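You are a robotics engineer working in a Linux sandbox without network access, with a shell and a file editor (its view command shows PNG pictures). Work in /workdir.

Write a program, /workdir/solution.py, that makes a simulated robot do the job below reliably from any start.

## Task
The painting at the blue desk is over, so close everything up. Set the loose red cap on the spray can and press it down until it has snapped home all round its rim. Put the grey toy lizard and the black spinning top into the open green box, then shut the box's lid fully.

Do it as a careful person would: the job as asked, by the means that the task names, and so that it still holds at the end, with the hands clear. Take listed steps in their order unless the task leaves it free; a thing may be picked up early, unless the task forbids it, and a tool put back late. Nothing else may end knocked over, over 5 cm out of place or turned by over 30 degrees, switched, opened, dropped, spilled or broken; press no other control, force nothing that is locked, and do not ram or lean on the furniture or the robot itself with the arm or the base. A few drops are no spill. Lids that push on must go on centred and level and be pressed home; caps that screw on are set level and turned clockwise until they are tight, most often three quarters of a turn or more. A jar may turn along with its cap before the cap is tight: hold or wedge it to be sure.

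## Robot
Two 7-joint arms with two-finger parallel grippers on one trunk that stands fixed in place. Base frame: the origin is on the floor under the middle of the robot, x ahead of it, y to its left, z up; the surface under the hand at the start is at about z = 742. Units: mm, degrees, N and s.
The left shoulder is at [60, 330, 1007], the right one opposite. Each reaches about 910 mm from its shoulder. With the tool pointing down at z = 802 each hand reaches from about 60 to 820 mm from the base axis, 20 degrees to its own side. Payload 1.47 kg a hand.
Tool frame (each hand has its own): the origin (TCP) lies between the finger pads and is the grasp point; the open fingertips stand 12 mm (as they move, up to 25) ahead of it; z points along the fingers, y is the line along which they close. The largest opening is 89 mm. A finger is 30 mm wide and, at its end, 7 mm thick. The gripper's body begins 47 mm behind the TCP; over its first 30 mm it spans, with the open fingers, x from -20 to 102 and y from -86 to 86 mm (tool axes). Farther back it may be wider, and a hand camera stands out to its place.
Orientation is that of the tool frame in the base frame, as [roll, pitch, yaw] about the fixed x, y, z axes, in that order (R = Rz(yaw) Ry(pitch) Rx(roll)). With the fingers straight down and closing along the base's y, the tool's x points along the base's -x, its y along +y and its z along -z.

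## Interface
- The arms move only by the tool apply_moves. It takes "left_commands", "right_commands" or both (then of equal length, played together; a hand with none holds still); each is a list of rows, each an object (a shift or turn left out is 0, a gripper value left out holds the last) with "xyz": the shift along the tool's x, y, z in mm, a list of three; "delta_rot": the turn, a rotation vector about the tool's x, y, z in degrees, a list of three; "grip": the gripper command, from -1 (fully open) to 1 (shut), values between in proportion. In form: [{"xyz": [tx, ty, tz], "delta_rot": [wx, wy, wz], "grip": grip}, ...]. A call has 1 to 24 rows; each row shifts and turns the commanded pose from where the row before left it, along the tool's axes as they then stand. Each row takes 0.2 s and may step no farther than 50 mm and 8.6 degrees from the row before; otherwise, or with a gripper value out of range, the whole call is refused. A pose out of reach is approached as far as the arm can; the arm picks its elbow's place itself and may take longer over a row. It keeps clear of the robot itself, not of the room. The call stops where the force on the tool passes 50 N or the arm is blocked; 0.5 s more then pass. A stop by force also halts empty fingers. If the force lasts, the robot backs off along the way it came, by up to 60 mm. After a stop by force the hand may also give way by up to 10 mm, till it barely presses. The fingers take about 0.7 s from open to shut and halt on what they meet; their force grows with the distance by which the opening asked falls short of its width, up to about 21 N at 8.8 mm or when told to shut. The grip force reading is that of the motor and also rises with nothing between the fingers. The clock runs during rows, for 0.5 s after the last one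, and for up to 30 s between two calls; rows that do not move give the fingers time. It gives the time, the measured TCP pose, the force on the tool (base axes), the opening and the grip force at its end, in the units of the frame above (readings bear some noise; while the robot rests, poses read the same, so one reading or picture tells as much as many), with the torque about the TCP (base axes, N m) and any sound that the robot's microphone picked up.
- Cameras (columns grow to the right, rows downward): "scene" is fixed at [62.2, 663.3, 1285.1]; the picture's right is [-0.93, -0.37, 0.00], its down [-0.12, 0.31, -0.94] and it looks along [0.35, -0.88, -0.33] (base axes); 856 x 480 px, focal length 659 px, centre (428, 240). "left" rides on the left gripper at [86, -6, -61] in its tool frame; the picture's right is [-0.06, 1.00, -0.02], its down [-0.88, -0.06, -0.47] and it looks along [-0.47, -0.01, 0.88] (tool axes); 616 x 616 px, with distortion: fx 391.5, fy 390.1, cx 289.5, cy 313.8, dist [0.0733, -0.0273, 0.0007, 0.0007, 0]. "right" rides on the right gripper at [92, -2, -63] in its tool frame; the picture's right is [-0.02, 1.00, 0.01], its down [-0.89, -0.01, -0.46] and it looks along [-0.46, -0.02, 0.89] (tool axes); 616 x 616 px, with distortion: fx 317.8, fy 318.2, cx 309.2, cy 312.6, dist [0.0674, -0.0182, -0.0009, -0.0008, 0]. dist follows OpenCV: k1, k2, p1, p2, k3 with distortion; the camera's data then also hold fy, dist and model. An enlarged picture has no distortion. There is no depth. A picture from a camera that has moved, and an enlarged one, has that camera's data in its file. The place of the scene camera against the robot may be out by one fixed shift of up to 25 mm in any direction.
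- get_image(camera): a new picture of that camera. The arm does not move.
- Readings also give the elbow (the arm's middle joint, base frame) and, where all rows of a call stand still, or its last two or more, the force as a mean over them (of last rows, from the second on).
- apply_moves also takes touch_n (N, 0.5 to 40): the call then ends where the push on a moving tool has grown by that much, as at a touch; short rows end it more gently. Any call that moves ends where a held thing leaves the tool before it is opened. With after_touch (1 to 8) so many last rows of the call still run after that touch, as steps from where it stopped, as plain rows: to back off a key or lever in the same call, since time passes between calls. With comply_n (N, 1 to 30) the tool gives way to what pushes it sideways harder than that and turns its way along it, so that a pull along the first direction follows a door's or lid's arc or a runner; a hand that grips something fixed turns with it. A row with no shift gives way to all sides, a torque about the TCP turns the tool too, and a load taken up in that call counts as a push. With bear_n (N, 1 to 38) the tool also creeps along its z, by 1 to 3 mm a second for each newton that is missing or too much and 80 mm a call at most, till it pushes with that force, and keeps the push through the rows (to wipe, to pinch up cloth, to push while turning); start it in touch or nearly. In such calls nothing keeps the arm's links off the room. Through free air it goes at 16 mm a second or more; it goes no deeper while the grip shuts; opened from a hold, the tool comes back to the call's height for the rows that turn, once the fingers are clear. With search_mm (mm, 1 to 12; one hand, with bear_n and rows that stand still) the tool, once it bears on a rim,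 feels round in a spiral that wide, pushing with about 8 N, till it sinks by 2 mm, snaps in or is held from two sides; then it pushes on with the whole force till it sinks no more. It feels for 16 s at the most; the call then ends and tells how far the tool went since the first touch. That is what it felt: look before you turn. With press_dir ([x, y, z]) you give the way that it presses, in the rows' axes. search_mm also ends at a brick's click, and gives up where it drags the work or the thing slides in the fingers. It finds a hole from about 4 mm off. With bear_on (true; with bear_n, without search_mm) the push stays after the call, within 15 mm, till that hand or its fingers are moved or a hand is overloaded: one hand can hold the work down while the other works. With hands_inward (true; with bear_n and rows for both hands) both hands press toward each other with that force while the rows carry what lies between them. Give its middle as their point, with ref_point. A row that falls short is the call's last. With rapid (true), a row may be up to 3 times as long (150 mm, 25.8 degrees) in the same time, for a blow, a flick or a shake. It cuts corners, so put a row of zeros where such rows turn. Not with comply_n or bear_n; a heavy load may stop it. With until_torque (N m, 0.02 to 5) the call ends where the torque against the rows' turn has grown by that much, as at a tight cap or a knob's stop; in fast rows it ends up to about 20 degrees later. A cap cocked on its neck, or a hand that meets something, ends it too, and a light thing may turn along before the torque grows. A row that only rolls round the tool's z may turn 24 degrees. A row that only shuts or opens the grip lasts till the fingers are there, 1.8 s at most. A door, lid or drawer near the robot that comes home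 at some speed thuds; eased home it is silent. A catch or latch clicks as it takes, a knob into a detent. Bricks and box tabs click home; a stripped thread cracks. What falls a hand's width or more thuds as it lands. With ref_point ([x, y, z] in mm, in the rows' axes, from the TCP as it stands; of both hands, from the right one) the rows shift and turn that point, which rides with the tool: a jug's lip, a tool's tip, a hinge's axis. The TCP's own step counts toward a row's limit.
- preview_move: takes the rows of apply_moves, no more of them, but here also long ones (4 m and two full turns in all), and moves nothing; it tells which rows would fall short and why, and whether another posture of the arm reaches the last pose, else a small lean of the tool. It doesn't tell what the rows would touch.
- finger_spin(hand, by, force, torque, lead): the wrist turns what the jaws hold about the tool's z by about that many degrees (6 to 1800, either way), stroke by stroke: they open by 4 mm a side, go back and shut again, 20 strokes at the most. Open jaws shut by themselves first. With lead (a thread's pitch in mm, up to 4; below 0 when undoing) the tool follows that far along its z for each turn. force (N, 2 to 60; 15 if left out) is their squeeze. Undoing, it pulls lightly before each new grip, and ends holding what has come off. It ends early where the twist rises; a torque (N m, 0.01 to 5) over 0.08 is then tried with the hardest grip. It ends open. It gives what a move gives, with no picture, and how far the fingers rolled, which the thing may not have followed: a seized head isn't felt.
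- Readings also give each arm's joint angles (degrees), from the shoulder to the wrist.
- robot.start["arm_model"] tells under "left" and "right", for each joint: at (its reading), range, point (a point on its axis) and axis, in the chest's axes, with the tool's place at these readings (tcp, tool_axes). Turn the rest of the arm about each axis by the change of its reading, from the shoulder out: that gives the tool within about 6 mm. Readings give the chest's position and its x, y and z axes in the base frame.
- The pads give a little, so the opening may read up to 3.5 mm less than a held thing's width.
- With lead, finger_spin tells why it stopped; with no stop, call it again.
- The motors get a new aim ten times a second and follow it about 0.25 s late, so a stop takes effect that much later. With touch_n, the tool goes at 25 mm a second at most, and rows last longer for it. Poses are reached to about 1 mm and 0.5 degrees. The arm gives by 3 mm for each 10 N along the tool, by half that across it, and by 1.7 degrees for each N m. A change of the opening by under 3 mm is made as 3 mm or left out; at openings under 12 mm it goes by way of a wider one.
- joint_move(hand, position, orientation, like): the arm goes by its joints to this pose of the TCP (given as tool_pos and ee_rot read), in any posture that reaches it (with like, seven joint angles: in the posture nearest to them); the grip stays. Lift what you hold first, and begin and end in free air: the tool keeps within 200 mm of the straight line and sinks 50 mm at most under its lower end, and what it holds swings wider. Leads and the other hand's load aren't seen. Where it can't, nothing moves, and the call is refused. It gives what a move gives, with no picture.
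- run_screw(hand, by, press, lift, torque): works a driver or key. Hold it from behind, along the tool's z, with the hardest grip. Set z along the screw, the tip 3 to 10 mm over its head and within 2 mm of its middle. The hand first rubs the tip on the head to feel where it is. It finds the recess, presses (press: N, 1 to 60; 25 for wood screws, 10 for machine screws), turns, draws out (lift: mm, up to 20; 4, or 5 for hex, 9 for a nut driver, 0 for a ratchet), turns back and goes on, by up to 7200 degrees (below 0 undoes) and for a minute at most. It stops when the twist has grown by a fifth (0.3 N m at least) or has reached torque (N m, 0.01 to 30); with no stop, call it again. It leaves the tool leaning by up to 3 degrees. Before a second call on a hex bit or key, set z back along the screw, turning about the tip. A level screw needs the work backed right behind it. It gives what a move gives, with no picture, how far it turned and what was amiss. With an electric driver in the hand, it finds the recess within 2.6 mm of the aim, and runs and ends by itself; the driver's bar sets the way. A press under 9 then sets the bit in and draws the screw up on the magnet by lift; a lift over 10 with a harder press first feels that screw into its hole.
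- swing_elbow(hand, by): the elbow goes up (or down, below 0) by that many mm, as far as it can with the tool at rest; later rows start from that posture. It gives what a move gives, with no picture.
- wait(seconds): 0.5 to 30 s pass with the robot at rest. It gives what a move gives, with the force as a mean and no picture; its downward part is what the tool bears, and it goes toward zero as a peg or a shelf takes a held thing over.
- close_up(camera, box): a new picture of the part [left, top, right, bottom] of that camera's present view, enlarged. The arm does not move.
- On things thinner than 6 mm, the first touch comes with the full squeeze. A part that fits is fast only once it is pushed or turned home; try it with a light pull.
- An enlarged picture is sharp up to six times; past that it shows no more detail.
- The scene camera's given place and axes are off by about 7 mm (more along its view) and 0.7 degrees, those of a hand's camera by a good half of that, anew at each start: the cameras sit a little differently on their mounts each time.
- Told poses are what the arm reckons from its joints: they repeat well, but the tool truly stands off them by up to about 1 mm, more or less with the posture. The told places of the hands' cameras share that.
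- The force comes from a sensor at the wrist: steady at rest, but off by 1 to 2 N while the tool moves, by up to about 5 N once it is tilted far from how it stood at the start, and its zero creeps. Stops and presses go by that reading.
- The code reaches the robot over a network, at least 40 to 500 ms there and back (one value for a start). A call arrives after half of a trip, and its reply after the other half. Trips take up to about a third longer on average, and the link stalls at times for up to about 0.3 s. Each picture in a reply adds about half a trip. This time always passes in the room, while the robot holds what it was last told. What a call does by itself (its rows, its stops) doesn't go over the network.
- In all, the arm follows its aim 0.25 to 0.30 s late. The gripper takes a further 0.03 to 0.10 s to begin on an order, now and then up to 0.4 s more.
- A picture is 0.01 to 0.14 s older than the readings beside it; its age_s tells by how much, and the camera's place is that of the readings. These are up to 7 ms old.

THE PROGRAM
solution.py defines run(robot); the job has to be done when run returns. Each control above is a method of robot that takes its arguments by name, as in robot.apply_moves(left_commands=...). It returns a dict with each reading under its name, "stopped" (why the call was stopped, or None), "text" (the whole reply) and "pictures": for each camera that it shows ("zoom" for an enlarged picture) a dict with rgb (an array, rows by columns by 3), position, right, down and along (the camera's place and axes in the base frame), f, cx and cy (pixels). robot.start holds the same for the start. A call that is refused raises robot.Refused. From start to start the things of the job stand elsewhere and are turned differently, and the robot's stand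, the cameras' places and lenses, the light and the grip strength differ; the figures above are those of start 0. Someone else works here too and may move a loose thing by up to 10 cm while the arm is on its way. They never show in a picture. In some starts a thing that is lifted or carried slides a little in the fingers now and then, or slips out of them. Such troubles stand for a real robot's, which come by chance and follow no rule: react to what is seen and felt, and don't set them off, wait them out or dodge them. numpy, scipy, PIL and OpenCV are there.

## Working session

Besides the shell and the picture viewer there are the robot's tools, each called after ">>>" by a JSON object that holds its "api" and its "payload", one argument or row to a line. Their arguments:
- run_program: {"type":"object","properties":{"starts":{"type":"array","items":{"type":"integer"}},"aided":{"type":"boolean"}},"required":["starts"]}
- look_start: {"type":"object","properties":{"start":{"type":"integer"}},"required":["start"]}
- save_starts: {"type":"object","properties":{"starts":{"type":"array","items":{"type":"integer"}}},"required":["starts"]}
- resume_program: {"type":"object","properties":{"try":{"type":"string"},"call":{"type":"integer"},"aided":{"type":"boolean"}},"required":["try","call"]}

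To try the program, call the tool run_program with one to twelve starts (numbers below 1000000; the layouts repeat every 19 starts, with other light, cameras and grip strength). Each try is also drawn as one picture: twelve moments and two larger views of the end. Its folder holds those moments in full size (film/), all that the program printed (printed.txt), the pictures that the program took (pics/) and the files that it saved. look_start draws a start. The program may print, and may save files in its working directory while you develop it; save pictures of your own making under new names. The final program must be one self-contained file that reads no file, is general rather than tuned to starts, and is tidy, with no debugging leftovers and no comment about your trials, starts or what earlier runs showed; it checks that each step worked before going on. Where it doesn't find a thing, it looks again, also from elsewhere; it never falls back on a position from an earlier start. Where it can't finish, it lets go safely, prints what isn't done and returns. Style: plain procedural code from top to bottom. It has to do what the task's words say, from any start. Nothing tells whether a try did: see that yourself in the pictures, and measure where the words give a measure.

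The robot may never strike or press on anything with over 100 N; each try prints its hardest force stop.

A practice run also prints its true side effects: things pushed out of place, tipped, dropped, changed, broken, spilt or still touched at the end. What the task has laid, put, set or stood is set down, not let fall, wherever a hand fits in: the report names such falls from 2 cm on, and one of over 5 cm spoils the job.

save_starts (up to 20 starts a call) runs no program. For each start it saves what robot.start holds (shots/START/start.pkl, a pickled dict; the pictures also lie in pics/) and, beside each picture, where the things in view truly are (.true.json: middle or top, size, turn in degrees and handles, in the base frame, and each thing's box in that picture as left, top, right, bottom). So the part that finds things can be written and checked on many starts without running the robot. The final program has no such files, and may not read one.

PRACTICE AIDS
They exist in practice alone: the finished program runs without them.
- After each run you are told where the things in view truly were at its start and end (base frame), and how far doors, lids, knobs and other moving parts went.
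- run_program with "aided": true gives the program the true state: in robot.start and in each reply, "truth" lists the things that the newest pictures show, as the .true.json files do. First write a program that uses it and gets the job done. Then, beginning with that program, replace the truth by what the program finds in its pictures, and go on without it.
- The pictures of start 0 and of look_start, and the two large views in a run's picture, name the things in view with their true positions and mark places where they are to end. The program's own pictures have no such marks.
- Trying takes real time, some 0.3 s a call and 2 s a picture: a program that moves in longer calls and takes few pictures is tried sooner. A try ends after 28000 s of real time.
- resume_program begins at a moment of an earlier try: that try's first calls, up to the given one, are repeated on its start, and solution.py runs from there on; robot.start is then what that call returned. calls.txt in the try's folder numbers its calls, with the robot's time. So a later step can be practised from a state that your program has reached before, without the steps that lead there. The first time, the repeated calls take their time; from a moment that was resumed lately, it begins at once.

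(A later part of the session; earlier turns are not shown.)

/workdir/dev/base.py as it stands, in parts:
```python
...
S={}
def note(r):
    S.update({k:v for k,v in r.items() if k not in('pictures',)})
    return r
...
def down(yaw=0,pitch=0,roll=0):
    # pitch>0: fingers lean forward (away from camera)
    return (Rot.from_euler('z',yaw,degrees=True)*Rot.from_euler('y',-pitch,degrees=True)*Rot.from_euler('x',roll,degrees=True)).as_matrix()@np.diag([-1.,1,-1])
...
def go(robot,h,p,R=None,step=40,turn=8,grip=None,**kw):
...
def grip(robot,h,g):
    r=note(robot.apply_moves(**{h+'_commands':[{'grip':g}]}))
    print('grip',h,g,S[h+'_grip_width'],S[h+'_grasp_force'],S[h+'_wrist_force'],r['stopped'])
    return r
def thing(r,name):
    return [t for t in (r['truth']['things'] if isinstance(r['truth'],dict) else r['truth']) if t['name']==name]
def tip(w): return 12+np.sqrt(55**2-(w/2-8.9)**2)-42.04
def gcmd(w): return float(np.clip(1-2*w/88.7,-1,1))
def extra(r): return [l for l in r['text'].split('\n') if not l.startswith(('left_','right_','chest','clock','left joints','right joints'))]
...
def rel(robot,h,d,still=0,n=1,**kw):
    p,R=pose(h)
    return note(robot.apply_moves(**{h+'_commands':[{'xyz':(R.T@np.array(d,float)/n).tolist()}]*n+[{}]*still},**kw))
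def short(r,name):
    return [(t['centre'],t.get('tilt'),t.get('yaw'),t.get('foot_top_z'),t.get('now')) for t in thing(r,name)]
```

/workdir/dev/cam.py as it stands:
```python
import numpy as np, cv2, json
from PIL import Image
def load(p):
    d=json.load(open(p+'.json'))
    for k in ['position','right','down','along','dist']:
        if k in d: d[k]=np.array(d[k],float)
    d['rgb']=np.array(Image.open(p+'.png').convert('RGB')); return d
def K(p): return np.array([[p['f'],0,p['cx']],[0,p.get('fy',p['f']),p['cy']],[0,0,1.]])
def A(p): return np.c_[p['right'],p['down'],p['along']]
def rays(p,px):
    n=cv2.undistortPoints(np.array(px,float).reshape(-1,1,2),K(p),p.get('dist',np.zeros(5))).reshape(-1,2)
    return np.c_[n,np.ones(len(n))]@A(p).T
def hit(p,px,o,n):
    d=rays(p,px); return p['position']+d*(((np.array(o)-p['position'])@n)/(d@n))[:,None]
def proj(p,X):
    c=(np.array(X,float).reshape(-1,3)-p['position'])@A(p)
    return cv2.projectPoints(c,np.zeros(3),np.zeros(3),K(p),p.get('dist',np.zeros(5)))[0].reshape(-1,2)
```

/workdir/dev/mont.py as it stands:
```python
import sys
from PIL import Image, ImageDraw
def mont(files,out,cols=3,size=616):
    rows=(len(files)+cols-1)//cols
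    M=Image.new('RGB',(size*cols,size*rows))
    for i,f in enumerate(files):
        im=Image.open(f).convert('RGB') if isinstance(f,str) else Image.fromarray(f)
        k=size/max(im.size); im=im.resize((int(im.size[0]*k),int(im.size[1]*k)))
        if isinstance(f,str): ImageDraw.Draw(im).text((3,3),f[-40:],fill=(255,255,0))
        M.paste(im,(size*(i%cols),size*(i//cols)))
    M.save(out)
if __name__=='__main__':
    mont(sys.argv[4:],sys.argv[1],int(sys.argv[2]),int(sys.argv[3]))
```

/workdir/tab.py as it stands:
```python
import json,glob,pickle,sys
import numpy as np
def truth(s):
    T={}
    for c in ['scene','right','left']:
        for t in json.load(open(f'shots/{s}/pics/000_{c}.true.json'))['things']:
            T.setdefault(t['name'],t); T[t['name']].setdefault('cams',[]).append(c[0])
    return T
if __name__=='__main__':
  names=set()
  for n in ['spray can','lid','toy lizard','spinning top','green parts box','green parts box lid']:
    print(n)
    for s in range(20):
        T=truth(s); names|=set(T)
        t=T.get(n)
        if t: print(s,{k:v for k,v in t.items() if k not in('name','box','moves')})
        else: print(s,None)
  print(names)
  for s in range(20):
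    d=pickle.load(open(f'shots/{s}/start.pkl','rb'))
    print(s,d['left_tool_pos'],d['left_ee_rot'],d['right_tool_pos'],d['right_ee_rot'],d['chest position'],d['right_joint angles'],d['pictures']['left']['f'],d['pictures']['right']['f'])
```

>>> {"api": "run_program", "payload": {
  "starts": [5],
  "aided": true
}}

```text
start 5: the program ran to its end; ended at 81 s after 52 calls; force stops 0; side effects: none; picture: runs/004_start5/film.png
truly, at the start (base frame, mm): spray can middle [315.0, 62.0, 834.0], turned -139.0 degrees; toy lizard middle [640.0, -454.0, 748.0], turned -77.0 degrees; green parts box inside top [379.0, -124.0, 746.0], turned -104.0 degrees; spinning top middle [629.0, -319.0, 769.0], turned -18.0 degrees; green parts box lid middle [425.0, -136.0, 922.0], turned to 106.7 degrees (shut 0.0, open 112.0); spool feeder lid middle [675.0, -7.0, 935.0], turned to -0.0 degrees (shut 0.0, open 72.0); lid middle [481.0, 130.0, 769.0], turned -55.0 degrees; spool feeder dry button middle [508.0, -184.0, 777.0], slid to -0.0 (shut 0.0, open 3.0); gantry lead middle [538.0, 255.0, 822.0]; green parts box middle [376.0, -124.0, 803.0], turned -104.0 degrees; filament spool middle [670.0, -138.0, 865.0], turned -7.0 degrees; filament spool middle [691.0, 36.0, 865.0], turned -7.0 degrees; filament spool middle [702.0, 124.0, 865.0], turned 172.0 degrees; model tower middle [514.0, -503.0, 775.0], turned -97.0 degrees; open printer preheat button middle [418.0, 290.0, 768.0], slid to -0.0 (shut 0.0, open 3.0); filament spool middle [681.0, -51.0, 865.0], turned -7.0 degrees
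truly, at the end (base frame, mm): spray can middle [315.0, 61.0, 834.0], turned -139.0 degrees; toy lizard middle [640.0, -454.0, 748.0], turned -77.0 degrees; green parts box inside top [379.0, -124.0, 746.0], turned -104.0 degrees; spinning top middle [629.0, -319.0, 769.0], turned -18.0 degrees; green parts box lid middle [425.0, -136.0, 922.0], turned to 106.7 degrees (shut 0.0, open 112.0); lid middle [315.0, 61.0, 920.0], turned -55.0 degrees; green parts box middle [376.0, -124.0, 803.0], turned -104.0 degrees; gantry lead middle [538.0, 255.0, 822.0]; spool feeder lid middle [675.0, -7.0, 935.0], turned to -0.0 degrees (shut 0.0, open 72.0); open printer preheat button middle [418.0, 290.0, 768.0], slid to -0.0 (shut 0.0, open 3.0); spool feeder dry button middle [508.0, -184.0, 777.0], slid to -0.0 (shut 0.0, open 3.0); filament spool middle [670.0, -138.0, 865.0], turned -7.0 degrees; open printer stop button middle [421.0, 318.0, 768.0], slid to -0.0 (shut 0.0, open 3.0); filament spool middle [691.0, 36.0, 865.0], turned -7.0 degrees; open printer start button middle [425.0, 345.0, 768.0], slid to -0.0 (shut 0.0, open 3.0); model tower middle [514.0, -503.0, 775.0], turned -97.0 degrees
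truly, parts that move: green parts box lid turns from 0 (shut) to 112 (open) degrees: 106.7 at the start, 106.7 to 106.7 on the way, 106.7 at the end; spool feeder lid turns from 0 (shut) to 72 (open) degrees: -0 at the start, -0 to -0 on the way, -0 at the end; spool feeder dry button slides from 0 (shut) to 3 (open) mm: -0 at the start, -0 to -0 on the way, -0 at the end; open printer preheat button slides from 0 (shut) to 3 (open) mm: -0 at the start, -0 to -0 on the way, -0 at the end; open printer stop button slides from 0 (shut) to 3 (open) mm: -0 at the start, -0 to -0 on the way, -0 at the end; open printer start button slides from 0 (shut) to 3 (open) mm: -0 at the start, -0 to -0 on the way, -0 at the end; open printer next file button slides from 0 (shut) to 3 (open) mm: -0 at the start, -0 to -0 on the way, -0 at the end
1.0, 0.5, 4.8] None [([315.0, 61.0, 921.0], 0, -55.0, [894.0, 947.0], None)] [([315.0, 61.0, 834.0], 0, -139.0, [742.0, 926.0], None)]
[315.4, 32.6, 970.9] [-1.8, 0.4, 9.4] None [([316.0, 60.0, 921.0], 0, -55.0, [894.0, 947.0], None)] [([315.0, 61.0, 834.0], 0, -139.0, [742.0, 927.0], None)]
[315.0, 33.8, 970.7] [-2.4, 0.4, 14.3] None [([315.0, 61.0, 920.0], 0, -55.0, [894.0, 947.0], None)] [([315.0, 61.0, 834.0], 0, -139.0, [742.0, 926.0], None)]
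[315.5, 32.6, 970.8] [-2.8, 0.5, 18.9] None [([316.0, 60.0, 921.0], 1, -55.0, [894.0, 948.0], None)] [([316.0, 61.0, 835.0], 0, -139.0, [742.0, 927.0], None)]
[315.2, 33.1, 970.7] [-2.7, 0.6, 23.7] None [([316.0, 60.0, 921.0], 0, -55.0, [894.0, 947.0], None)] [([315.0, 61.0, 834.0], 0, -139.0, [742.0, 927.0], None)]
[315.2, 33.0, 970.7] [-3.0, 0.9, 27.0] None [([316.0, 60.0, 921.0], 0, -55.0, [894.0, 947.0], None)] [([315.0, 61.0, 834.0], 0, -139.0, [742.0, 927.0], None)]
[315.2, 33.4, 970.6] [-4.0, 0.5, 31.4] None [([316.0, 60.0, 921.0], 0, -55.0, [894.0, 947.0], None)] [([315.0, 61.0, 834.0], 0, -139.0, [742.0, 927.0], None)]
go left [315.  62. 981.] -> [315.4  62.1 980. ] rot err 0.33  [-0.1, 0.0, 0.0] [46.9, -19.8, -0.3, 134.7, -0.4, 65.0, -133.4] 
go left [315.  62. 946.] -> [315.7  61.5 970.9] rot err 0.37 stopped in row 6 (left hand): the force on the tool changed by as much [-0.2, 0.3, 0.6] [46.9, -19.2, -0.3, 135.6, -0.4, 63.5, -133.3] 
[315.9, 61.1, 970.8] [-1.4, 1.2, 5.3] None [([315.0, 61.0, 920.0], 0, -55.0, [894.0, 947.0], None)] [([315.0, 61.0, 834.0], 0, -139.0, [742.0, 926.0], None)]
[316.0, 61.3, 970.7] [-2.3, 1.2, 10.1] None [([315.0, 61.0, 920.0], 0, -55.0, [894.0, 947.0], None)] [([315.0, 61.0, 834.0], 0, -139.0, [742.0, 926.0], None)]
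[316.3, 60.8, 970.7] [-2.5, 2.4, 14.8] None [([316.0, 61.0, 921.0], 0, -55.0, [894.0, 947.0], None)] [([315.0, 61.0, 834.0], 0, -139.0, [742.0, 926.0], None)]
[316.0, 61.1, 970.5] [-2.6, 3.5, 20.0] None [([315.0, 61.0, 920.0], 0, -55.0, [894.0, 947.0], None)] [([315.0, 61.0, 834.0], 0, -139.0, [742.0, 926.0], None)]
[316.2, 60.7, 970.6] [-3.3, 4.2, 25.1] None [([316.0, 60.0, 921.0], 0, -55.0, [894.0, 947.0], None)] [([316.0, 61.0, 834.0], 0, -139.0, [742.0, 927.0], None)]
[316.0, 61.1, 970.4] [-4.7, 4.2, 30.1] None [([316.0, 61.0, 920.0], 0, -55.0, [894.0, 947.0], None)] [([315.0, 61.0, 834.0], 0, -139.0, [742.0, 926.0], None)]
go left [ 315.   62. 1076.] -> [ 314.8   62.2 1076.7] rot err 0.14  [-0.2, -0.1, -0.4] [46.7, -21.2, -0.2, 120.0, -0.1, 81.1, -133.6]
```

```bash
cd /workdir; grep -v '^go\|^grip' runs/004_start5/printed.txt | cut -c1-250
```

```text
2 rim height 154.00136495569166 [([318.0, 61.0, 923.0], 0, -55.0, [897.0, 950.0], None)] [([315.0, 62.0, 834.0], 0, -139.0, [742.0, 926.0], None)]
[([318.0, 61.0, 968.0], 0, -55.0, [941.0, 995.0], None)] [([315.0, 62.0, 834.0], 0, -139.0, [742.0, 926.0], None)]
4 rim height 155.2013649556917 [([319.0, 61.0, 924.0], 0, -55.0, [898.0, 951.0], None)] [([315.0, 62.0, 834.0], 0, -139.0, [742.0, 926.0], None)]
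[([319.0, 63.0, 970.0], 0, -55.0, [943.0, 996.0], None)] [([315.0, 62.0, 834.0], 0, -139.0, [742.0, 926.0], None)]
7 rim height 158.30136495569172 [([321.0, 61.0, 927.0], 0, -55.0, [901.0, 954.0], None)] [([315.0, 62.0, 834.0], 0, -139.0, [742.0, 926.0], None)]
[([322.0, 62.0, 972.0], 0, -55.0, [945.0, 999.0], None)] [([315.0, 62.0, 834.0], 0, -139.0, [742.0, 926.0], None)]
0 rim height 152.40136495569163 [([315.0, 61.0, 922.0], 0, -55.0, [895.0, 948.0], None)] [([315.0, 61.0, 834.0], 0, -139.0, [742.0, 926.0], None)]
[315.2, 89.7, 972.0] [-1.3, 1.7, 5.0] None [([315.0, 61.0, 921.0], 0, -55.0, [895.0, 948.0], None)] [([315.0, 61.0, 834.0], 0, -139.0, [742.0, 926.0], None)]
[315.7, 90.1, 970.8] [-1.6, 2.8, 8.9] None [([316.0, 61.0, 921.0], 1, -55.0, [893.0, 949.0], None)] [([315.0, 61.0, 834.0], 0, -139.0, [742.0, 926.0], None)]
[315.9, 89.7, 970.8] [-1.8, 4.5, 14.7] None [([316.0, 60.0, 921.0], 1, -55.0, [894.0, 949.0], None)] [([315.0, 61.0, 835.0], 0, -139.0, [742.0, 927.0], None)]
[315.6, 89.3, 970.9] [-2.4, 6.2, 20.2] snap [([316.0, 60.0, 921.0], 0, -55.0, [894.0, 947.0], None)] [([315.0, 61.0, 834.0], 0, -139.0, [742.0, 927.0], None)]
[314.8, 89.9, 970.8] [-3.5, 7.1, 24.5] None [([315.0, 61.0, 920.0], 0, -55.0, [894.0, 947.0], None)] [([315.0, 61.0, 834.0], 0, -139.0, [742.0, 926.0], None)]
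[315.5, 89.2, 970.8] [-4.0, 8.3, 28.8] None [([316.0, 60.0, 921.0], 0, -55.0, [894.0, 947.0], None)] [([315.0, 61.0, 834.0], 0, -139.0, [742.0, 927.0], None)]
[315.8, 89.1, 970.8] [-5.7, 9.8, 35.4] None [([316.0, 60.0, 921.0], 0, -55.0, [894.0, 947.0], None)] [([316.0, 61.0, 835.0], 0, -139.0, [742.0, 927.0], None)]
[315.1, 33.0, 971.0] [-1.0, 0.5, 4.8] None [([315.0, 61.0, 921.0], 0, -55.0, [894.0, 947.0], None)] [([315.0, 61.0, 834.0], 0, -139.0, [742.0, 926.0], None)]
[315.4, 32.6, 970.9] [-1.8, 0.4, 9.4] None [([316.0, 60.0, 921.0], 0, -55.0, [894.0, 947.0], None)] [([315.0, 61.0, 834.0], 0, -139.0, [742.0, 927.0], None)]
[315.0, 33.8, 970.7] [-2.4, 0.4, 14.3] None [([315.0, 61.0, 920.0], 0, -55.0, [894.0, 947.0], None)] [([315.0, 61.0, 834.0], 0, -139.0, [742.0, 926.0], None)]
[315.5, 32.6, 970.8] [-2.8, 0.5, 18.9] None [([316.0, 60.0, 921.0], 1, -55.0, [894.0, 948.0], None)] [([316.0, 61.0, 835.0], 0, -139.0, [742.0, 927.0], None)]
[315.2, 33.1, 970.7] [-2.7, 0.6, 23.7] None [([316.0, 60.0, 921.0], 0, -55.0, [894.0, 947.0], None)] [([315.0, 61.0, 834.0], 0, -139.0, [742.0, 927.0], None)]
[315.2, 33.0, 970.7] [-3.0, 0.9, 27.0] None [([316.0, 60.0, 921.0], 0, -55.0, [894.0, 947.0], None)] [([315.0, 61.0, 834.0], 0, -139.0, [742.0, 927.0], None)]
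[315.2, 33.4, 970.6] [-4.0, 0.5, 31.4] None [([316.0, 60.0, 921.0], 0, -55.0, [894.0, 947.0], None)] [([315.0, 61.0, 834.0], 0, -139.0, [742.0, 927.0], None)]
[315.9, 61.1, 970.8] [-1.4, 1.2, 5.3] None [([315.0, 61.0, 920.0], 0, -55.0, [894.0, 947.0], None)] [([315.0, 61.0, 834.0], 0, -139.0, [742.0, 926.0], None)]
[316.0, 61.3, 970.7] [-2.3, 1.2, 10.1] None [([315.0, 61.0, 920.0], 0, -55.0, [894.0, 947.0], None)] [([315.0, 61.0, 834.0], 0, -139.0, [742.0, 926.0], None)]
[316.3, 60.8, 970.7] [-2.5, 2.4, 14.8] None [([316.0, 61.0, 921.0], 0, -55.0, [894.0, 947.0], None)] [([315.0, 61.0, 834.0], 0, -139.0, [742.0, 926.0], None)]
[316.0, 61.1, 970.5] [-2.6, 3.5, 20.0] None [([315.0, 61.0, 920.0], 0, -55.0, [894.0, 947.0], None)] [([315.0, 61.0, 834.0], 0, -139.0, [742.0, 926.0], None)]
[316.2, 60.7, 970.6] [-3.3, 4.2, 25.1] None [([316.0, 60.0, 921.0], 0, -55.0, [894.0, 947.0], None)] [([316.0, 61.0, 834.0], 0, -139.0, [742.0, 927.0], None)]
[316.0, 61.1, 970.4] [-4.7, 4.2, 30.1] None [([316.0, 61.0, 920.0], 0, -55.0, [894.0, 947.0], None)] [([315.0, 61.0, 834.0], 0, -139.0, [742.0, 926.0], None)]
```

```bash
cd /workdir/dev; cat >> cam.py <<'E'
def plan(p,z,x0,x1,y0,y1,res=1.):
    xs=np.arange(x0,x1,res); ys=np.arange(y0,y1,res)
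    X,Y=np.meshgrid(xs,ys,indexing='ij')
    uv=proj(p,np.c_[X.ravel(),Y.ravel(),np.full(X.size,z)]).reshape(*X.shape,2).astype(np.float32)
    return cv2.remap(p['rgb'],uv[...,0],uv[...,1],cv2.INTER_CUBIC)
E
python3 -c "
from cam import *
p=load('../runs/002_start0/pics/004_zoom')
a=plan(p,746,626,726,-471,-371,0.125)
for i in range(0,800,80): a[i,::4]=255; a[::4,i]=255
p=load('../runs/002_start0/pics/003_right')
b=plan(p,746,476,876,-571,-171,0.5)
for i in range(0,800,100): b[i,::4]=255; b[::4,i]=255
Image.fromarray(np.hstack([a,b])).save('../v/a.png')
"
```

```text
(no output)
```

View /workdir/v/a.png

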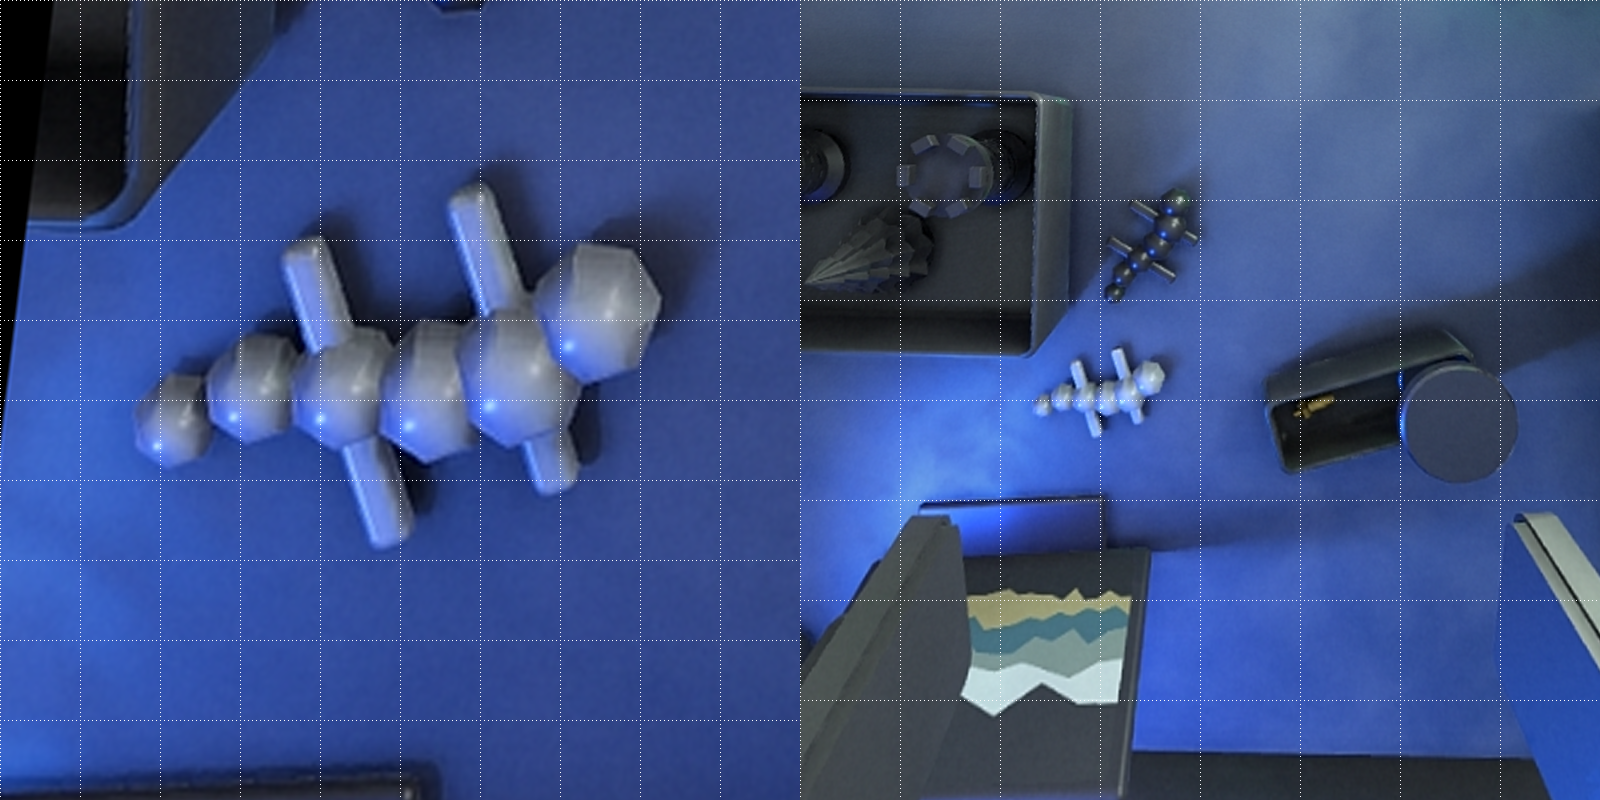

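```bash
cd /workdir; python3 -c "
from tab import *
np.set_printoptions(precision=0,suppress=True)
for s in range(19):
    T=truth(s); L=T['spool feeder lid']; v=np.array(L['axis'][:2]); u=np.array(L['pivot'][:2])-L['handles'][0][:2]; u/=np.linalg.norm(u); v=np.array([-u[1],u[0]]); o=np.array(L['centre'][:2])
    f=lambda n: np.array([(T[n]['centre'][:2]-o)@u,(T[n]['centre'][:2]-o)@v])
    print(s,round(np.degrees(np.arctan2(u[1],u[0]))),o,'top',f('spinning top'),'liz',f('toy lizard'),'cap',f('lid'),'can',f('spray can'),'box',f('green parts box'),[(n,f(n),T[n]['size']) for n in ['spool feeder','black tray','nozzle tray','brass nozzle','model tree'] if n in T])
"
cat dev/base.py - > solution.py <<'E'
def run(robot):
    note(robot.start)
    h='right'
    liz=thing(robot.start,'toy lizard')[0]; top=thing(robot.start,'spinning top')[0]; box=thing(robot.start,'green parts box inside')[0]; lid=thing(robot.start,'green parts box lid')[0]
    desk=liz['foot_top_z'][0]
    r=note(robot.joint_move(hand=h,position=[450,-330,1100],orientation=Rot.from_matrix(down(-40)).as_euler('xyz',degrees=True).tolist(),like=[0,-15,0,110,0,85,-140]))
    print(S['right_joint angles'],S['right_elbow'],extra(r),S['clock'])
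    a=np.radians(liz['yaw']); c=np.array(liz['centre'][:2])-3.6*np.array([np.cos(a),np.sin(a)])
    R=down(liz['yaw'])
    go(robot,h,[*c,desk+120],R,grip=gcmd(58)); print(S['right_elbow'],S['right_grip_width'])
    robot.get_image(camera='right')
    go(robot,h,[*c,desk+45],R)
    go(robot,h,[*c,desk+10],R,step=3,touch_n=3); print(S['right_elbow'],'tip',S['right_tool_pos'][2]-desk,tip(58))
    rel(robot,h,[0,0,3.5])
    robot.get_image(camera='right')
    grip(robot,h,1)
    r=go(robot,h,[*c,desk+200],R)
    r=robot.get_image(camera='right'); print(short(r,'toy lizard'))
    b=np.array(box['top']); yb=box['yaw']+90; u=np.array([np.cos(np.radians(yb)),np.sin(np.radians(yb)),0]); v=np.array([-u[1],u[0],0])
    Z=np.array([0,0,1.])
    R=down(yb,15)
    go(robot,h,b-200*v-60*u+190*Z,R)
    go(robot,h,b-45*u+190*Z,R); print(S['right_elbow'])
    robot.get_image(camera='right')
    go(robot,h,b+20*Z,R,step=5,touch_n=3)
    robot.get_image(camera='right'); robot.close_up(camera='scene',box=[250,200,600,450])
    grip(robot,h,gcmd(50))
    go(robot,h,b-45*u+190*Z,R)
    r=robot.get_image(camera='right'); print(short(r,'toy lizard'),short(r,'green parts box'))
    go(robot,h,b-200*v-60*u+190*Z,R)
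    c=top['centre'][:2]; R=down(-25)
    go(robot,h,[c[0]-100,c[1]-50,desk+200],R,grip=gcmd(66))
    go(robot,h,[*c,desk+120],R); print(S['right_elbow'])
    go(robot,h,[*c,top['foot_top_z'][1]-13+tip(50)],R,step=5,touch_n=3)
    robot.get_image(camera='right')
    grip(robot,h,1)
    go(robot,h,[*c,desk+150],R,step=20)
    r=robot.get_image(camera='right'); print(short(r,'spinning top'))
    R=down(yb,15)
    go(robot,h,b-200*v-60*u+210*Z,R)
    go(robot,h,b-55*u+210*Z-15*v,R)
    robot.close_up(camera='scene',box=[350,200,550,350])
    go(robot,h,b+45*Z-15*v-10*u,R,step=5,touch_n=3)
    robot.close_up(camera='scene',box=[250,200,600,450])
    grip(robot,h,gcmd(58))
    go(robot,h,b-55*u+210*Z-15*v,R)
    r=robot.get_image(camera='right'); print(short(r,'spinning top'),short(r,'green parts box'))
E
```

```text
0 -2 [674.  38.] top [   1. -297.] liz [  14. -459.] cap [-224.   93.] can [-215.    1.] box [-276. -175.] []Traceback (most recent call last):
  File "<string>", line 5, in <module>
    T=truth(s); L=T['spool feeder lid']; v=np.array(L['axis'][:2]); u=np.array(L['pivot'][:2])-L['handles'][0][:2]; u/=np.linalg.norm(u); v=np.array([-u[1],u[0]]); o=np.array(L['centre'][:2])
                  ~^^^^^^^^^^^^^^^^^^^^
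KeyError: 'spool feeder lid'
```

>>> {"api": "run_program", "payload": {
  "starts": [0],
  "aided": true
}}

```text
start 0: the program ran to its end; ended at 46 s after 39 calls; force stops 0; side effects: none; picture: runs/005_start0/film.png
truly, at the start (base frame, mm): spray can middle [459.0, 45.0, 828.0], turned 94.0 degrees; toy lizard middle [676.0, -421.0, 747.0], turned -72.0 degrees; green parts box inside top [395.0, -129.0, 745.0], turned -93.0 degrees; spinning top middle [667.0, -259.0, 768.0], turned -53.0 degrees; green parts box lid middle [446.0, -132.0, 917.0], turned to 112.0 degrees (shut 0.0, open 112.0); spool feeder lid middle [674.0, 38.0, 934.0], turned to -0.0 degrees (shut 0.0, open 72.0); lid middle [453.0, 137.0, 766.0], turned -96.0 degrees; gantry lead middle [521.0, 281.0, 821.0]; green parts box middle [393.0, -129.0, 801.0], turned -93.0 degrees; filament spool middle [686.0, 83.0, 864.0], turned -2.0 degrees; filament spool middle [684.0, -5.0, 864.0], turned -2.0 degrees; filament spool middle [688.0, 171.0, 864.0], turned 177.0 degrees; open printer preheat button middle [390.0, 310.0, 767.0], slid to -0.0 (shut 0.0, open 3.0); filament spool middle [681.0, -93.0, 864.0], turned -2.0 degrees; open printer stop button middle [391.0, 338.0, 767.0], slid to -0.0 (shut 0.0, open 3.0); spool feeder dry button middle [524.0, -154.0, 776.0], slid to -0.0 (shut 0.0, open 3.0)
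truly, at the end (base frame, mm): spray can middle [459.0, 45.0, 828.0], turned 94.0 degrees; toy lizard middle [676.0, -421.0, 747.0], turned -72.0 degrees; green parts box inside top [395.0, -129.0, 745.0], turned -93.0 degrees; spinning top middle [436.0, -264.0, 764.0], turned -171.0 degrees; green parts box lid middle [446.0, -132.0, 917.0], turned to 112.0 degrees (shut 0.0, open 112.0); green parts box middle [393.0, -129.0, 801.0], turned -93.0 degrees; spool feeder dry button middle [524.0, -154.0, 776.0], slid to -0.0 (shut 0.0, open 3.0); spool feeder lid middle [674.0, 38.0, 934.0], turned to -0.0 degrees (shut 0.0, open 72.0); lid middle [453.0, 137.0, 766.0], turned -96.0 degrees; model tower middle [560.0, -472.0, 774.0], turned -92.0 degrees; gantry lead middle [521.0, 281.0, 821.0]; toy lizard middle [602.0, -396.0, 747.0], turned -32.0 degrees; filament spool middle [686.0, 83.0, 864.0], turned -2.0 degrees; filament spool middle [684.0, -5.0, 864.0], turned -2.0 degrees; filament spool middle [681.0, -93.0, 864.0], turned -2.0 degrees; filament spool middle [688.0, 171.0, 864.0], turned 177.0 degrees
truly, parts that move: green parts box lid turns from 0 (shut) to 112 (open) degrees: 112 at the start, 112 to 112 on the way, 112 at the end; spool feeder lid turns from 0 (shut) to 72 (open) degrees: -0 at the start, -0 to -0 on the way, -0 at the end; open printer preheat button slides from 0 (shut) to 3 (open) mm: -0 at the start, -0 to -0 on the way, -0 at the end; open printer stop button slides from 0 (shut) to 3 (open) mm: -0 at the start, -0 to -0 on the way, -0 at the end; spool feeder dry button slides from 0 (shut) to 3 (open) mm: -0 at the start, -0 to -0 on the way, -0 at the end
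91.9, 114.5, 175.1] 
[([676.0, -421.0, 747.0], 0, -72.0, [741.0, 752.0], None), ([602.0, -396.0, 747.0], 0, -32.0, [741.0, 752.0], None)]
go right [ 324.6 -325.6  935. ] -> [ 324.8 -324.2  935.5] rot err 0.31  [0.2, -0.2, 0.2] [-75.2, -103.1, 47.6, 161.7, 65.8, 106.4, 127.3] 
go right [ 350.1 -126.6  935. ] -> [ 332.9 -264.8  935.8] rot err 0.28  [0.1, -0.1, 0.2] [-75.2, -115.5, 47.2, 157.8, 71.7, 119.0, 136.4] 
[26.0, -49.8, 913.1]
go right [ 395. -129.  765.] -> [ 332.9 -265.2  935.8] rot err 0.32  [-0.1, 0.2, 0.4] [-75.3, -115.4, 47.2, 157.8, 71.7, 119.0, 136.3] 
grip right -0.12739571589627952 49.6 0.0 [0.1, -0.2, 0.1] None
go right [ 350.1 -126.6  935. ] -> [ 333.5 -265.   935. ] rot err 0.44  [0.0, -0.2, 0.2] [-75.2, -115.4, 47.5, 157.8, 71.9, 119.0, 136.4] 
[([676.0, -421.0, 747.0], 0, -72.0, [741.0, 752.0], None), ([602.0, -396.0, 747.0], 0, -32.0, [741.0, 752.0], None)] [([393.0, -129.0, 801.0], 0, -93.0, [742.0, 860.0], None)]
go right [ 324.6 -325.6  935. ] -> [ 324.1 -326.1  934.9] rot err 0.1  [0.1, 0.0, 0.3] [-76.3, -104.2, 47.5, 161.8, 66.0, 107.5, 126.6] 
go right [ 567. -309.  941.] -> [ 567.7 -307.5  941.9] rot err 0.47  [0.0, -0.5, 0.0] [-115.1, -82.1, 69.1, 104.4, 76.4, 107.7, 161.6] 
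go right [ 667. -259.  861.] -> [ 666.7 -259.4  860.8] rot err 0.28  [0.2, -0.1, -0.1] [-125.9, -86.9, 78.1, 83.3, 88.3, 102.4, 175.1] 
[273.0, -123.9, 1032.9]
go right [ 667.  -259.   799.6] -> [ 666.4 -259.2  799.3] rot err 0.36  [-0.1, 0.0, 0.3] [-124.3, -90.9, 83.2, 86.0, 91.4, 96.9, 175.1] 
grip right 1 49.3 21.2 [0.2, 0.2, 0.0] None
go right [ 667. -259.  891.] -> [ 666.1 -256.5  881.1] rot err 0.17  [0.2, -0.2, -0.4] [-127.3, -90.0, 71.6, 82.4, 92.5, 108.1, 175.6] 
[([667.0, -257.0, 849.0], 0, -52.0, [827.0, 872.0], None)]
go right [ 324.6 -325.6  955. ] -> [ 324.3 -327.3  953. ] rot err 0.22  [0.3, -0.2, -0.2] [-77.2, -100.7, 44.3, 159.5, 62.7, 106.5, 126.3] 
go right [ 339.3 -141.1  955. ] -> [ 330.8 -247.   954.3] rot err 0.4  [0.1, -0.2, 0.2] [-76.4, -115.4, 42.9, 154.6, 69.7, 121.6, 137.6] 
go right [ 384.2 -143.5  790. ] -> [ 330.7 -246.   954.5] rot err 0.4  [-0.1, -0.1, -0.3] [-76.3, -115.5, 42.9, 154.6, 69.7, 121.7, 137.8] 
grip right -0.30777903043968435 58.5 0.1 [-0.2, -0.2, 0.0] None
go right [ 339.3 -141.1  955. ] -> [ 330.7 -246.   954.5] rot err 0.4  [0.0, 0.0, 0.2] [-76.3, -115.5, 42.9, 154.6, 69.7, 121.7, 137.8] 
[([436.0, -264.0, 764.0], 180, -171.0, [741.0, 786.0], None)] [([393.0, -129.0, 801.0], 0, -93.0, [742.0, 860.0], None)]
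```

```bash
cd /workdir; cut -c1-220 runs/005_start0/printed.txt | head -24;  python3 dev/mont.py v/a.png 4 450 $(ls runs/005_start0/pics/*.png | grep -v 000_)
```

```text
[-52.4, -58.4, 24.2, 107.9, 31.7, 121.3, 81.5] [-60.0, -139.1, 1201.0] ['the right forearm leant on something, up to 45 N', 'hardest press of base, trunk or arm so far: 44 N', 'stops so far: 1', 'stopped (right hand): th
go right [ 674.9 -417.6  861. ] -> [ 599.9 -383.1  925.2] rot err 27.35  [0.1, -0.1, -0.8] [-128.9, -88.7, 67.3, 99.3, 85.3, 110.6, 175.4] 
[281.0, -133.1, 1034.0] 58.1
go right [ 674.9 -417.6  786. ] -> [ 600.3 -382.6  923.6] rot err 27.35  [0.2, 0.0, 0.2] [-131.4, -93.9, 62.9, 99.2, 90.4, 116.0, 175.2] 
go right [ 674.9 -417.6  751. ] -> [ 602.6 -382.9  896.7] rot err 27.82  [0.2, -0.1, -0.3] [-130.7, -96.1, 65.3, 100.3, 92.2, 114.4, 175.1] 
[288.0, -137.8, 998.0] tip 155.70000000000005 21.15560528014099
grip right 1 0.0 15.3 [0.1, -0.3, -0.2] None
go right [ 674.9 -417.6  941. ] -> [ 602.5 -383.2  899.4] rot err 27.82  [0.0, -0.1, -0.2] [-130.8, -95.7, 65.2, 100.1, 91.9, 114.5, 175.1] 
[([676.0, -421.0, 747.0], 0, -72.0, [741.0, 752.0], None), ([602.0, -396.0, 747.0], 0, -32.0, [741.0, 752.0], None)]
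go right [ 324.6 -325.6  935. ] -> [ 324.8 -324.2  935.5] rot err 0.31  [0.2, -0.2, 0.2] [-75.2, -103.1, 47.6, 161.7, 65.8, 106.4, 127.3] 
go right [ 350.1 -126.6  935. ] -> [ 332.9 -264.8  935.8] rot err 0.28  [0.1, -0.1, 0.2] [-75.2, -115.5, 47.2, 157.8, 71.7, 119.0, 136.4] 
[26.0, -49.8, 913.1]
go right [ 395. -129.  765.] -> [ 332.9 -265.2  935.8] rot err 0.32  [-0.1, 0.2, 0.4] [-75.3, -115.4, 47.2, 157.8, 71.7, 119.0, 136.3] 
grip right -0.12739571589627952 49.6 0.0 [0.1, -0.2, 0.1] None
go right [ 350.1 -126.6  935. ] -> [ 333.5 -265.   935. ] rot err 0.44  [0.0, -0.2, 0.2] [-75.2, -115.4, 47.5, 157.8, 71.9, 119.0, 136.4] 
[([676.0, -421.0, 747.0], 0, -72.0, [741.0, 752.0], None), ([602.0, -396.0, 747.0], 0, -32.0, [741.0, 752.0], None)] [([393.0, -129.0, 801.0], 0, -93.0, [742.0, 860.0], None)]
go right [ 324.6 -325.6  935. ] -> [ 324.1 -326.1  934.9] rot err 0.1  [0.1, 0.0, 0.3] [-76.3, -104.2, 47.5, 161.8, 66.0, 107.5, 126.6] 
go right [ 567. -309.  941.] -> [ 567.7 -307.5  941.9] rot err 0.47  [0.0, -0.5, 0.0] [-115.1, -82.1, 69.1, 104.4, 76.4, 107.7, 161.6] 
go right [ 667. -259.  861.] -> [ 666.7 -259.4  860.8] rot err 0.28  [0.2, -0.1, -0.1] [-125.9, -86.9, 78.1, 83.3, 88.3, 102.4, 175.1] 
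[273.0, -123.9, 1032.9]
go right [ 667.  -259.   799.6] -> [ 666.4 -259.2  799.3] rot err 0.36  [-0.1, 0.0, 0.3] [-124.3, -90.9, 83.2, 86.0, 91.4, 96.9, 175.1] 
grip right 1 49.3 21.2 [0.2, 0.2, 0.0] None
go right [ 667. -259.  891.] -> [ 666.1 -256.5  881.1] rot err 0.17  [0.2, -0.2, -0.4] [-127.3, -90.0, 71.6, 82.4, 92.5, 108.1, 175.6] 
[([667.0, -257.0, 849.0], 0, -52.0, [827.0, 872.0], None)]
```

View /workdir/v/a.png

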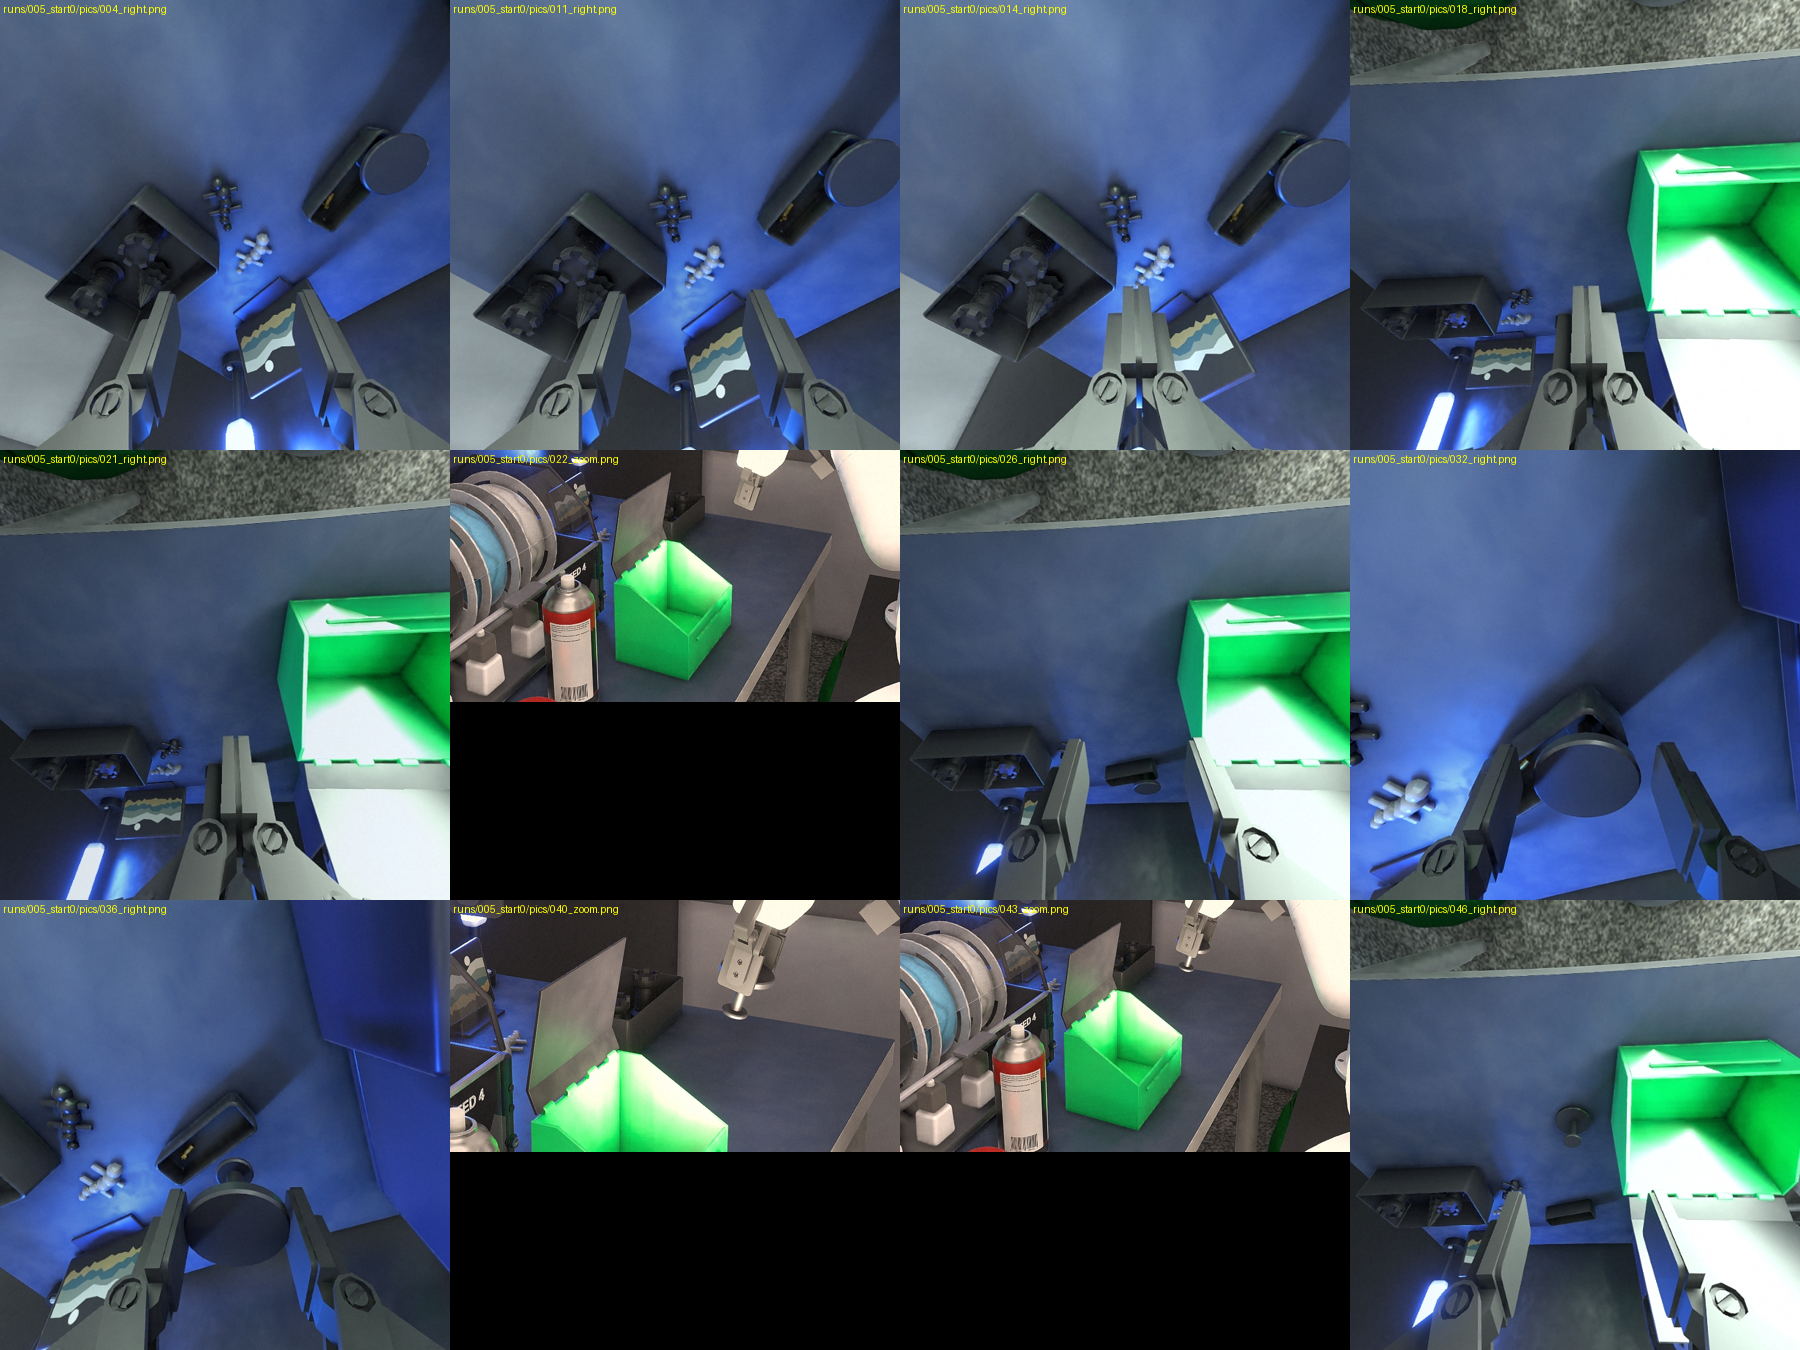

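```bash
cd /workdir; head -1 runs/005_start0/printed.txt; cat > dev/kin.py <<'E'
import numpy as np, pickle
from scipy.spatial.transform import Rotation as Rot
def fk(m,q):
    R=np.eye(3); t=np.zeros(3); pts=[]; ax=[]
    for i in range(7):
        p=np.array(m['point'][i]); a=np.array(m['axis'][i])
        pts.append(R@p+t); ax.append(R@a)
        Ri=Rot.from_rotvec(a*np.radians(q[i]-m['at'][i])).as_matrix()
        t=t+R@(p-Ri@p); R=R@Ri
    o=np.array([0,0,1007.])
    return np.array(pts)+o,np.array(ax),R@np.array(m['tcp'])+t+o,R@np.array(m['tool_axes']).T
E
cd dev; python3 -c "
from kin import *
np.set_printoptions(precision=0,suppress=True)
d=pickle.load(open('../shots/0/start.pkl','rb')); m=d['arm_model']['right']
print(fk(m,[-52.4, -58.4, 24.2, 107.9, 31.7, 121.3, 81.5])[::2])
for s in range(20):
    d=pickle.load(open(f'../shots/{s}/start.pkl','rb'))
    print(s,[np.array(d['arm_model'][h]['point'])[i]+[0,0,1007] for h in ['right','left'] for i in (3,4)], d['pictures']['scene']['position'])
"; cd ..; python3 dev/mont.py v/a.png 3 600 shots/{0,1,2,3,4,5,14,15,16}/pics/000_scene.png; python3 -c "
from PIL import Image
a=Image.open('v/a.png'); M=Image.new('RGB',(1800,337*3))
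for i in range(3): M.paste(a.crop((0,600*i,1800,600*i+337)),(0,337*i))
M.save('v/a.png')"
```

```text
[-52.4, -58.4, 24.2, 107.9, 31.7, 121.3, 81.5] [-60.0, -139.1, 1201.0] ['the right forearm leant on something, up to 45 N', 'hardest press of base, trunk or arm so far: 44 N', 'stops so far: 1', 'stopped (right hand): the arm was blocked (forearm on something outside); the commanded pose is now the measured one'] 2.8
(array([[  60., -330., 1007.],
       [  60., -330., 1007.],
       [ -92., -132., 1161.],
       [ -60., -139., 1201.],
       [ 172., -205., 1456.],
       [ 172., -205., 1456.],
       [ 253., -226., 1366.]]), array([ 268., -217., 1217.]))
0 [array([  -2.,  -74., 1145.]), array([ 209., -126., 1421.]), array([  50.,  342., 1304.]), array([ 324.,  127., 1347.])] [  62.  663. 1285.]
1 [array([  -8., -200., 1266.]), array([ 286., -363., 1370.]), array([  76.,  304., 1303.]), array([ 274.,   31., 1401.])] [ 138.  608. 1328.]
2 [array([ 129.,  -98., 1180.]), array([ 412., -202., 1361.]), array([  50.,  353., 1304.]), array([ 321.,  142., 1378.])] [  30.  720. 1339.]
3 [array([ -28., -139., 1218.]), array([ 254., -193., 1422.]), array([  64.,  327., 1305.]), array([ 321.,  133., 1446.])] [ 578.  609. 1536.]
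4 [array([ -24., -158., 1235.]), array([ 248., -301., 1404.]), array([ 173.,  289., 1279.]), array([ 465.,  114., 1366.])] [ 184.  700. 1154.]
5 [array([  25., -224., 1283.]), array([ 351., -284., 1398.]), array([  56.,  342., 1304.]), array([ 322.,  134., 1400.])] [ 624.  590. 1518.]
6 [array([   1., -123., 1213.]), array([ 253., -190., 1447.]), array([  62.,  329., 1305.]), array([ 322.,  129., 1430.])] [ 329.  667. 1487.]
7 [array([ -31., -173., 1243.]), array([ 296., -255., 1342.]), array([  59.,  333., 1305.]), array([ 322.,  133., 1424.])] [ 266.  652. 1441.]
8 [array([ 162., -173., 1239.]), array([ 469., -259., 1387.]), array([  79.,  311., 1303.]), array([ 328.,  108., 1445.])] [ 150.  622. 1522.]
9 [array([ -26., -127., 1207.]), array([ 245., -203., 1417.]), array([  85.,  307., 1303.]), array([ 328.,  108., 1460.])] [ -12.  -20. 1470.]
10 [array([  -9.,  -84., 1159.]), array([ 211., -122., 1431.]), array([  41.,  383., 1299.]), array([ 308.,  181., 1405.])] [ 161.  694. 1473.]
11 [array([  42., -179., 1263.]), array([ 356., -291., 1374.]), array([ 118.,  295., 1297.]), array([ 395.,  110., 1409.])] [ 796.  417. 1558.]
12 [array([  31., -196., 1272.]), array([ 360., -287., 1355.]), array([  48.,  353., 1304.]), array([ 319.,  146., 1386.])] [ 330.  687. 1481.]
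13 [array([  -1., -194., 1264.]), array([ 321., -289., 1366.]), array([  56.,  342., 1304.]), array([ 325.,  125., 1366.])] [ -27.  629. 1347.]
14 [array([ -12.,  -85., 1160.]), array([ 212., -124., 1428.]), array([  50.,  405., 1295.]), array([ 312.,  183., 1370.])] [ 134.  662. 1459.]
15 [array([ -41., -135., 1208.]), array([ 253., -194., 1389.]), array([  50.,  350., 1304.]), array([ 322.,  135., 1362.])] [ 629.  618. 1538.]
16 [array([ -55., -319., 1282.]), array([ 263., -220., 1394.]), array([  46.,  376., 1301.]), array([ 314.,  164., 1381.])] [ 493.  630. 1545.]
17 [array([ -28., -144., 1222.]), array([ 243., -208., 1437.]), array([  56.,  355., 1304.]), array([ 316.,  157., 1433.])] [ -10.   -2. 1469.]
18 [array([  46., -225., 1285.]), array([ 362., -328., 1399.]), array([  42.,  342., 1304.]), array([ 268.,   88., 1392.])] [ 575.  596. 1569.]
19 [array([  17., -147., 1238.]), array([ 322., -219., 1397.]), array([  42.,  345., 1304.]), array([ 315.,  150., 1409.])] [ 191.  645. 1423.]
```

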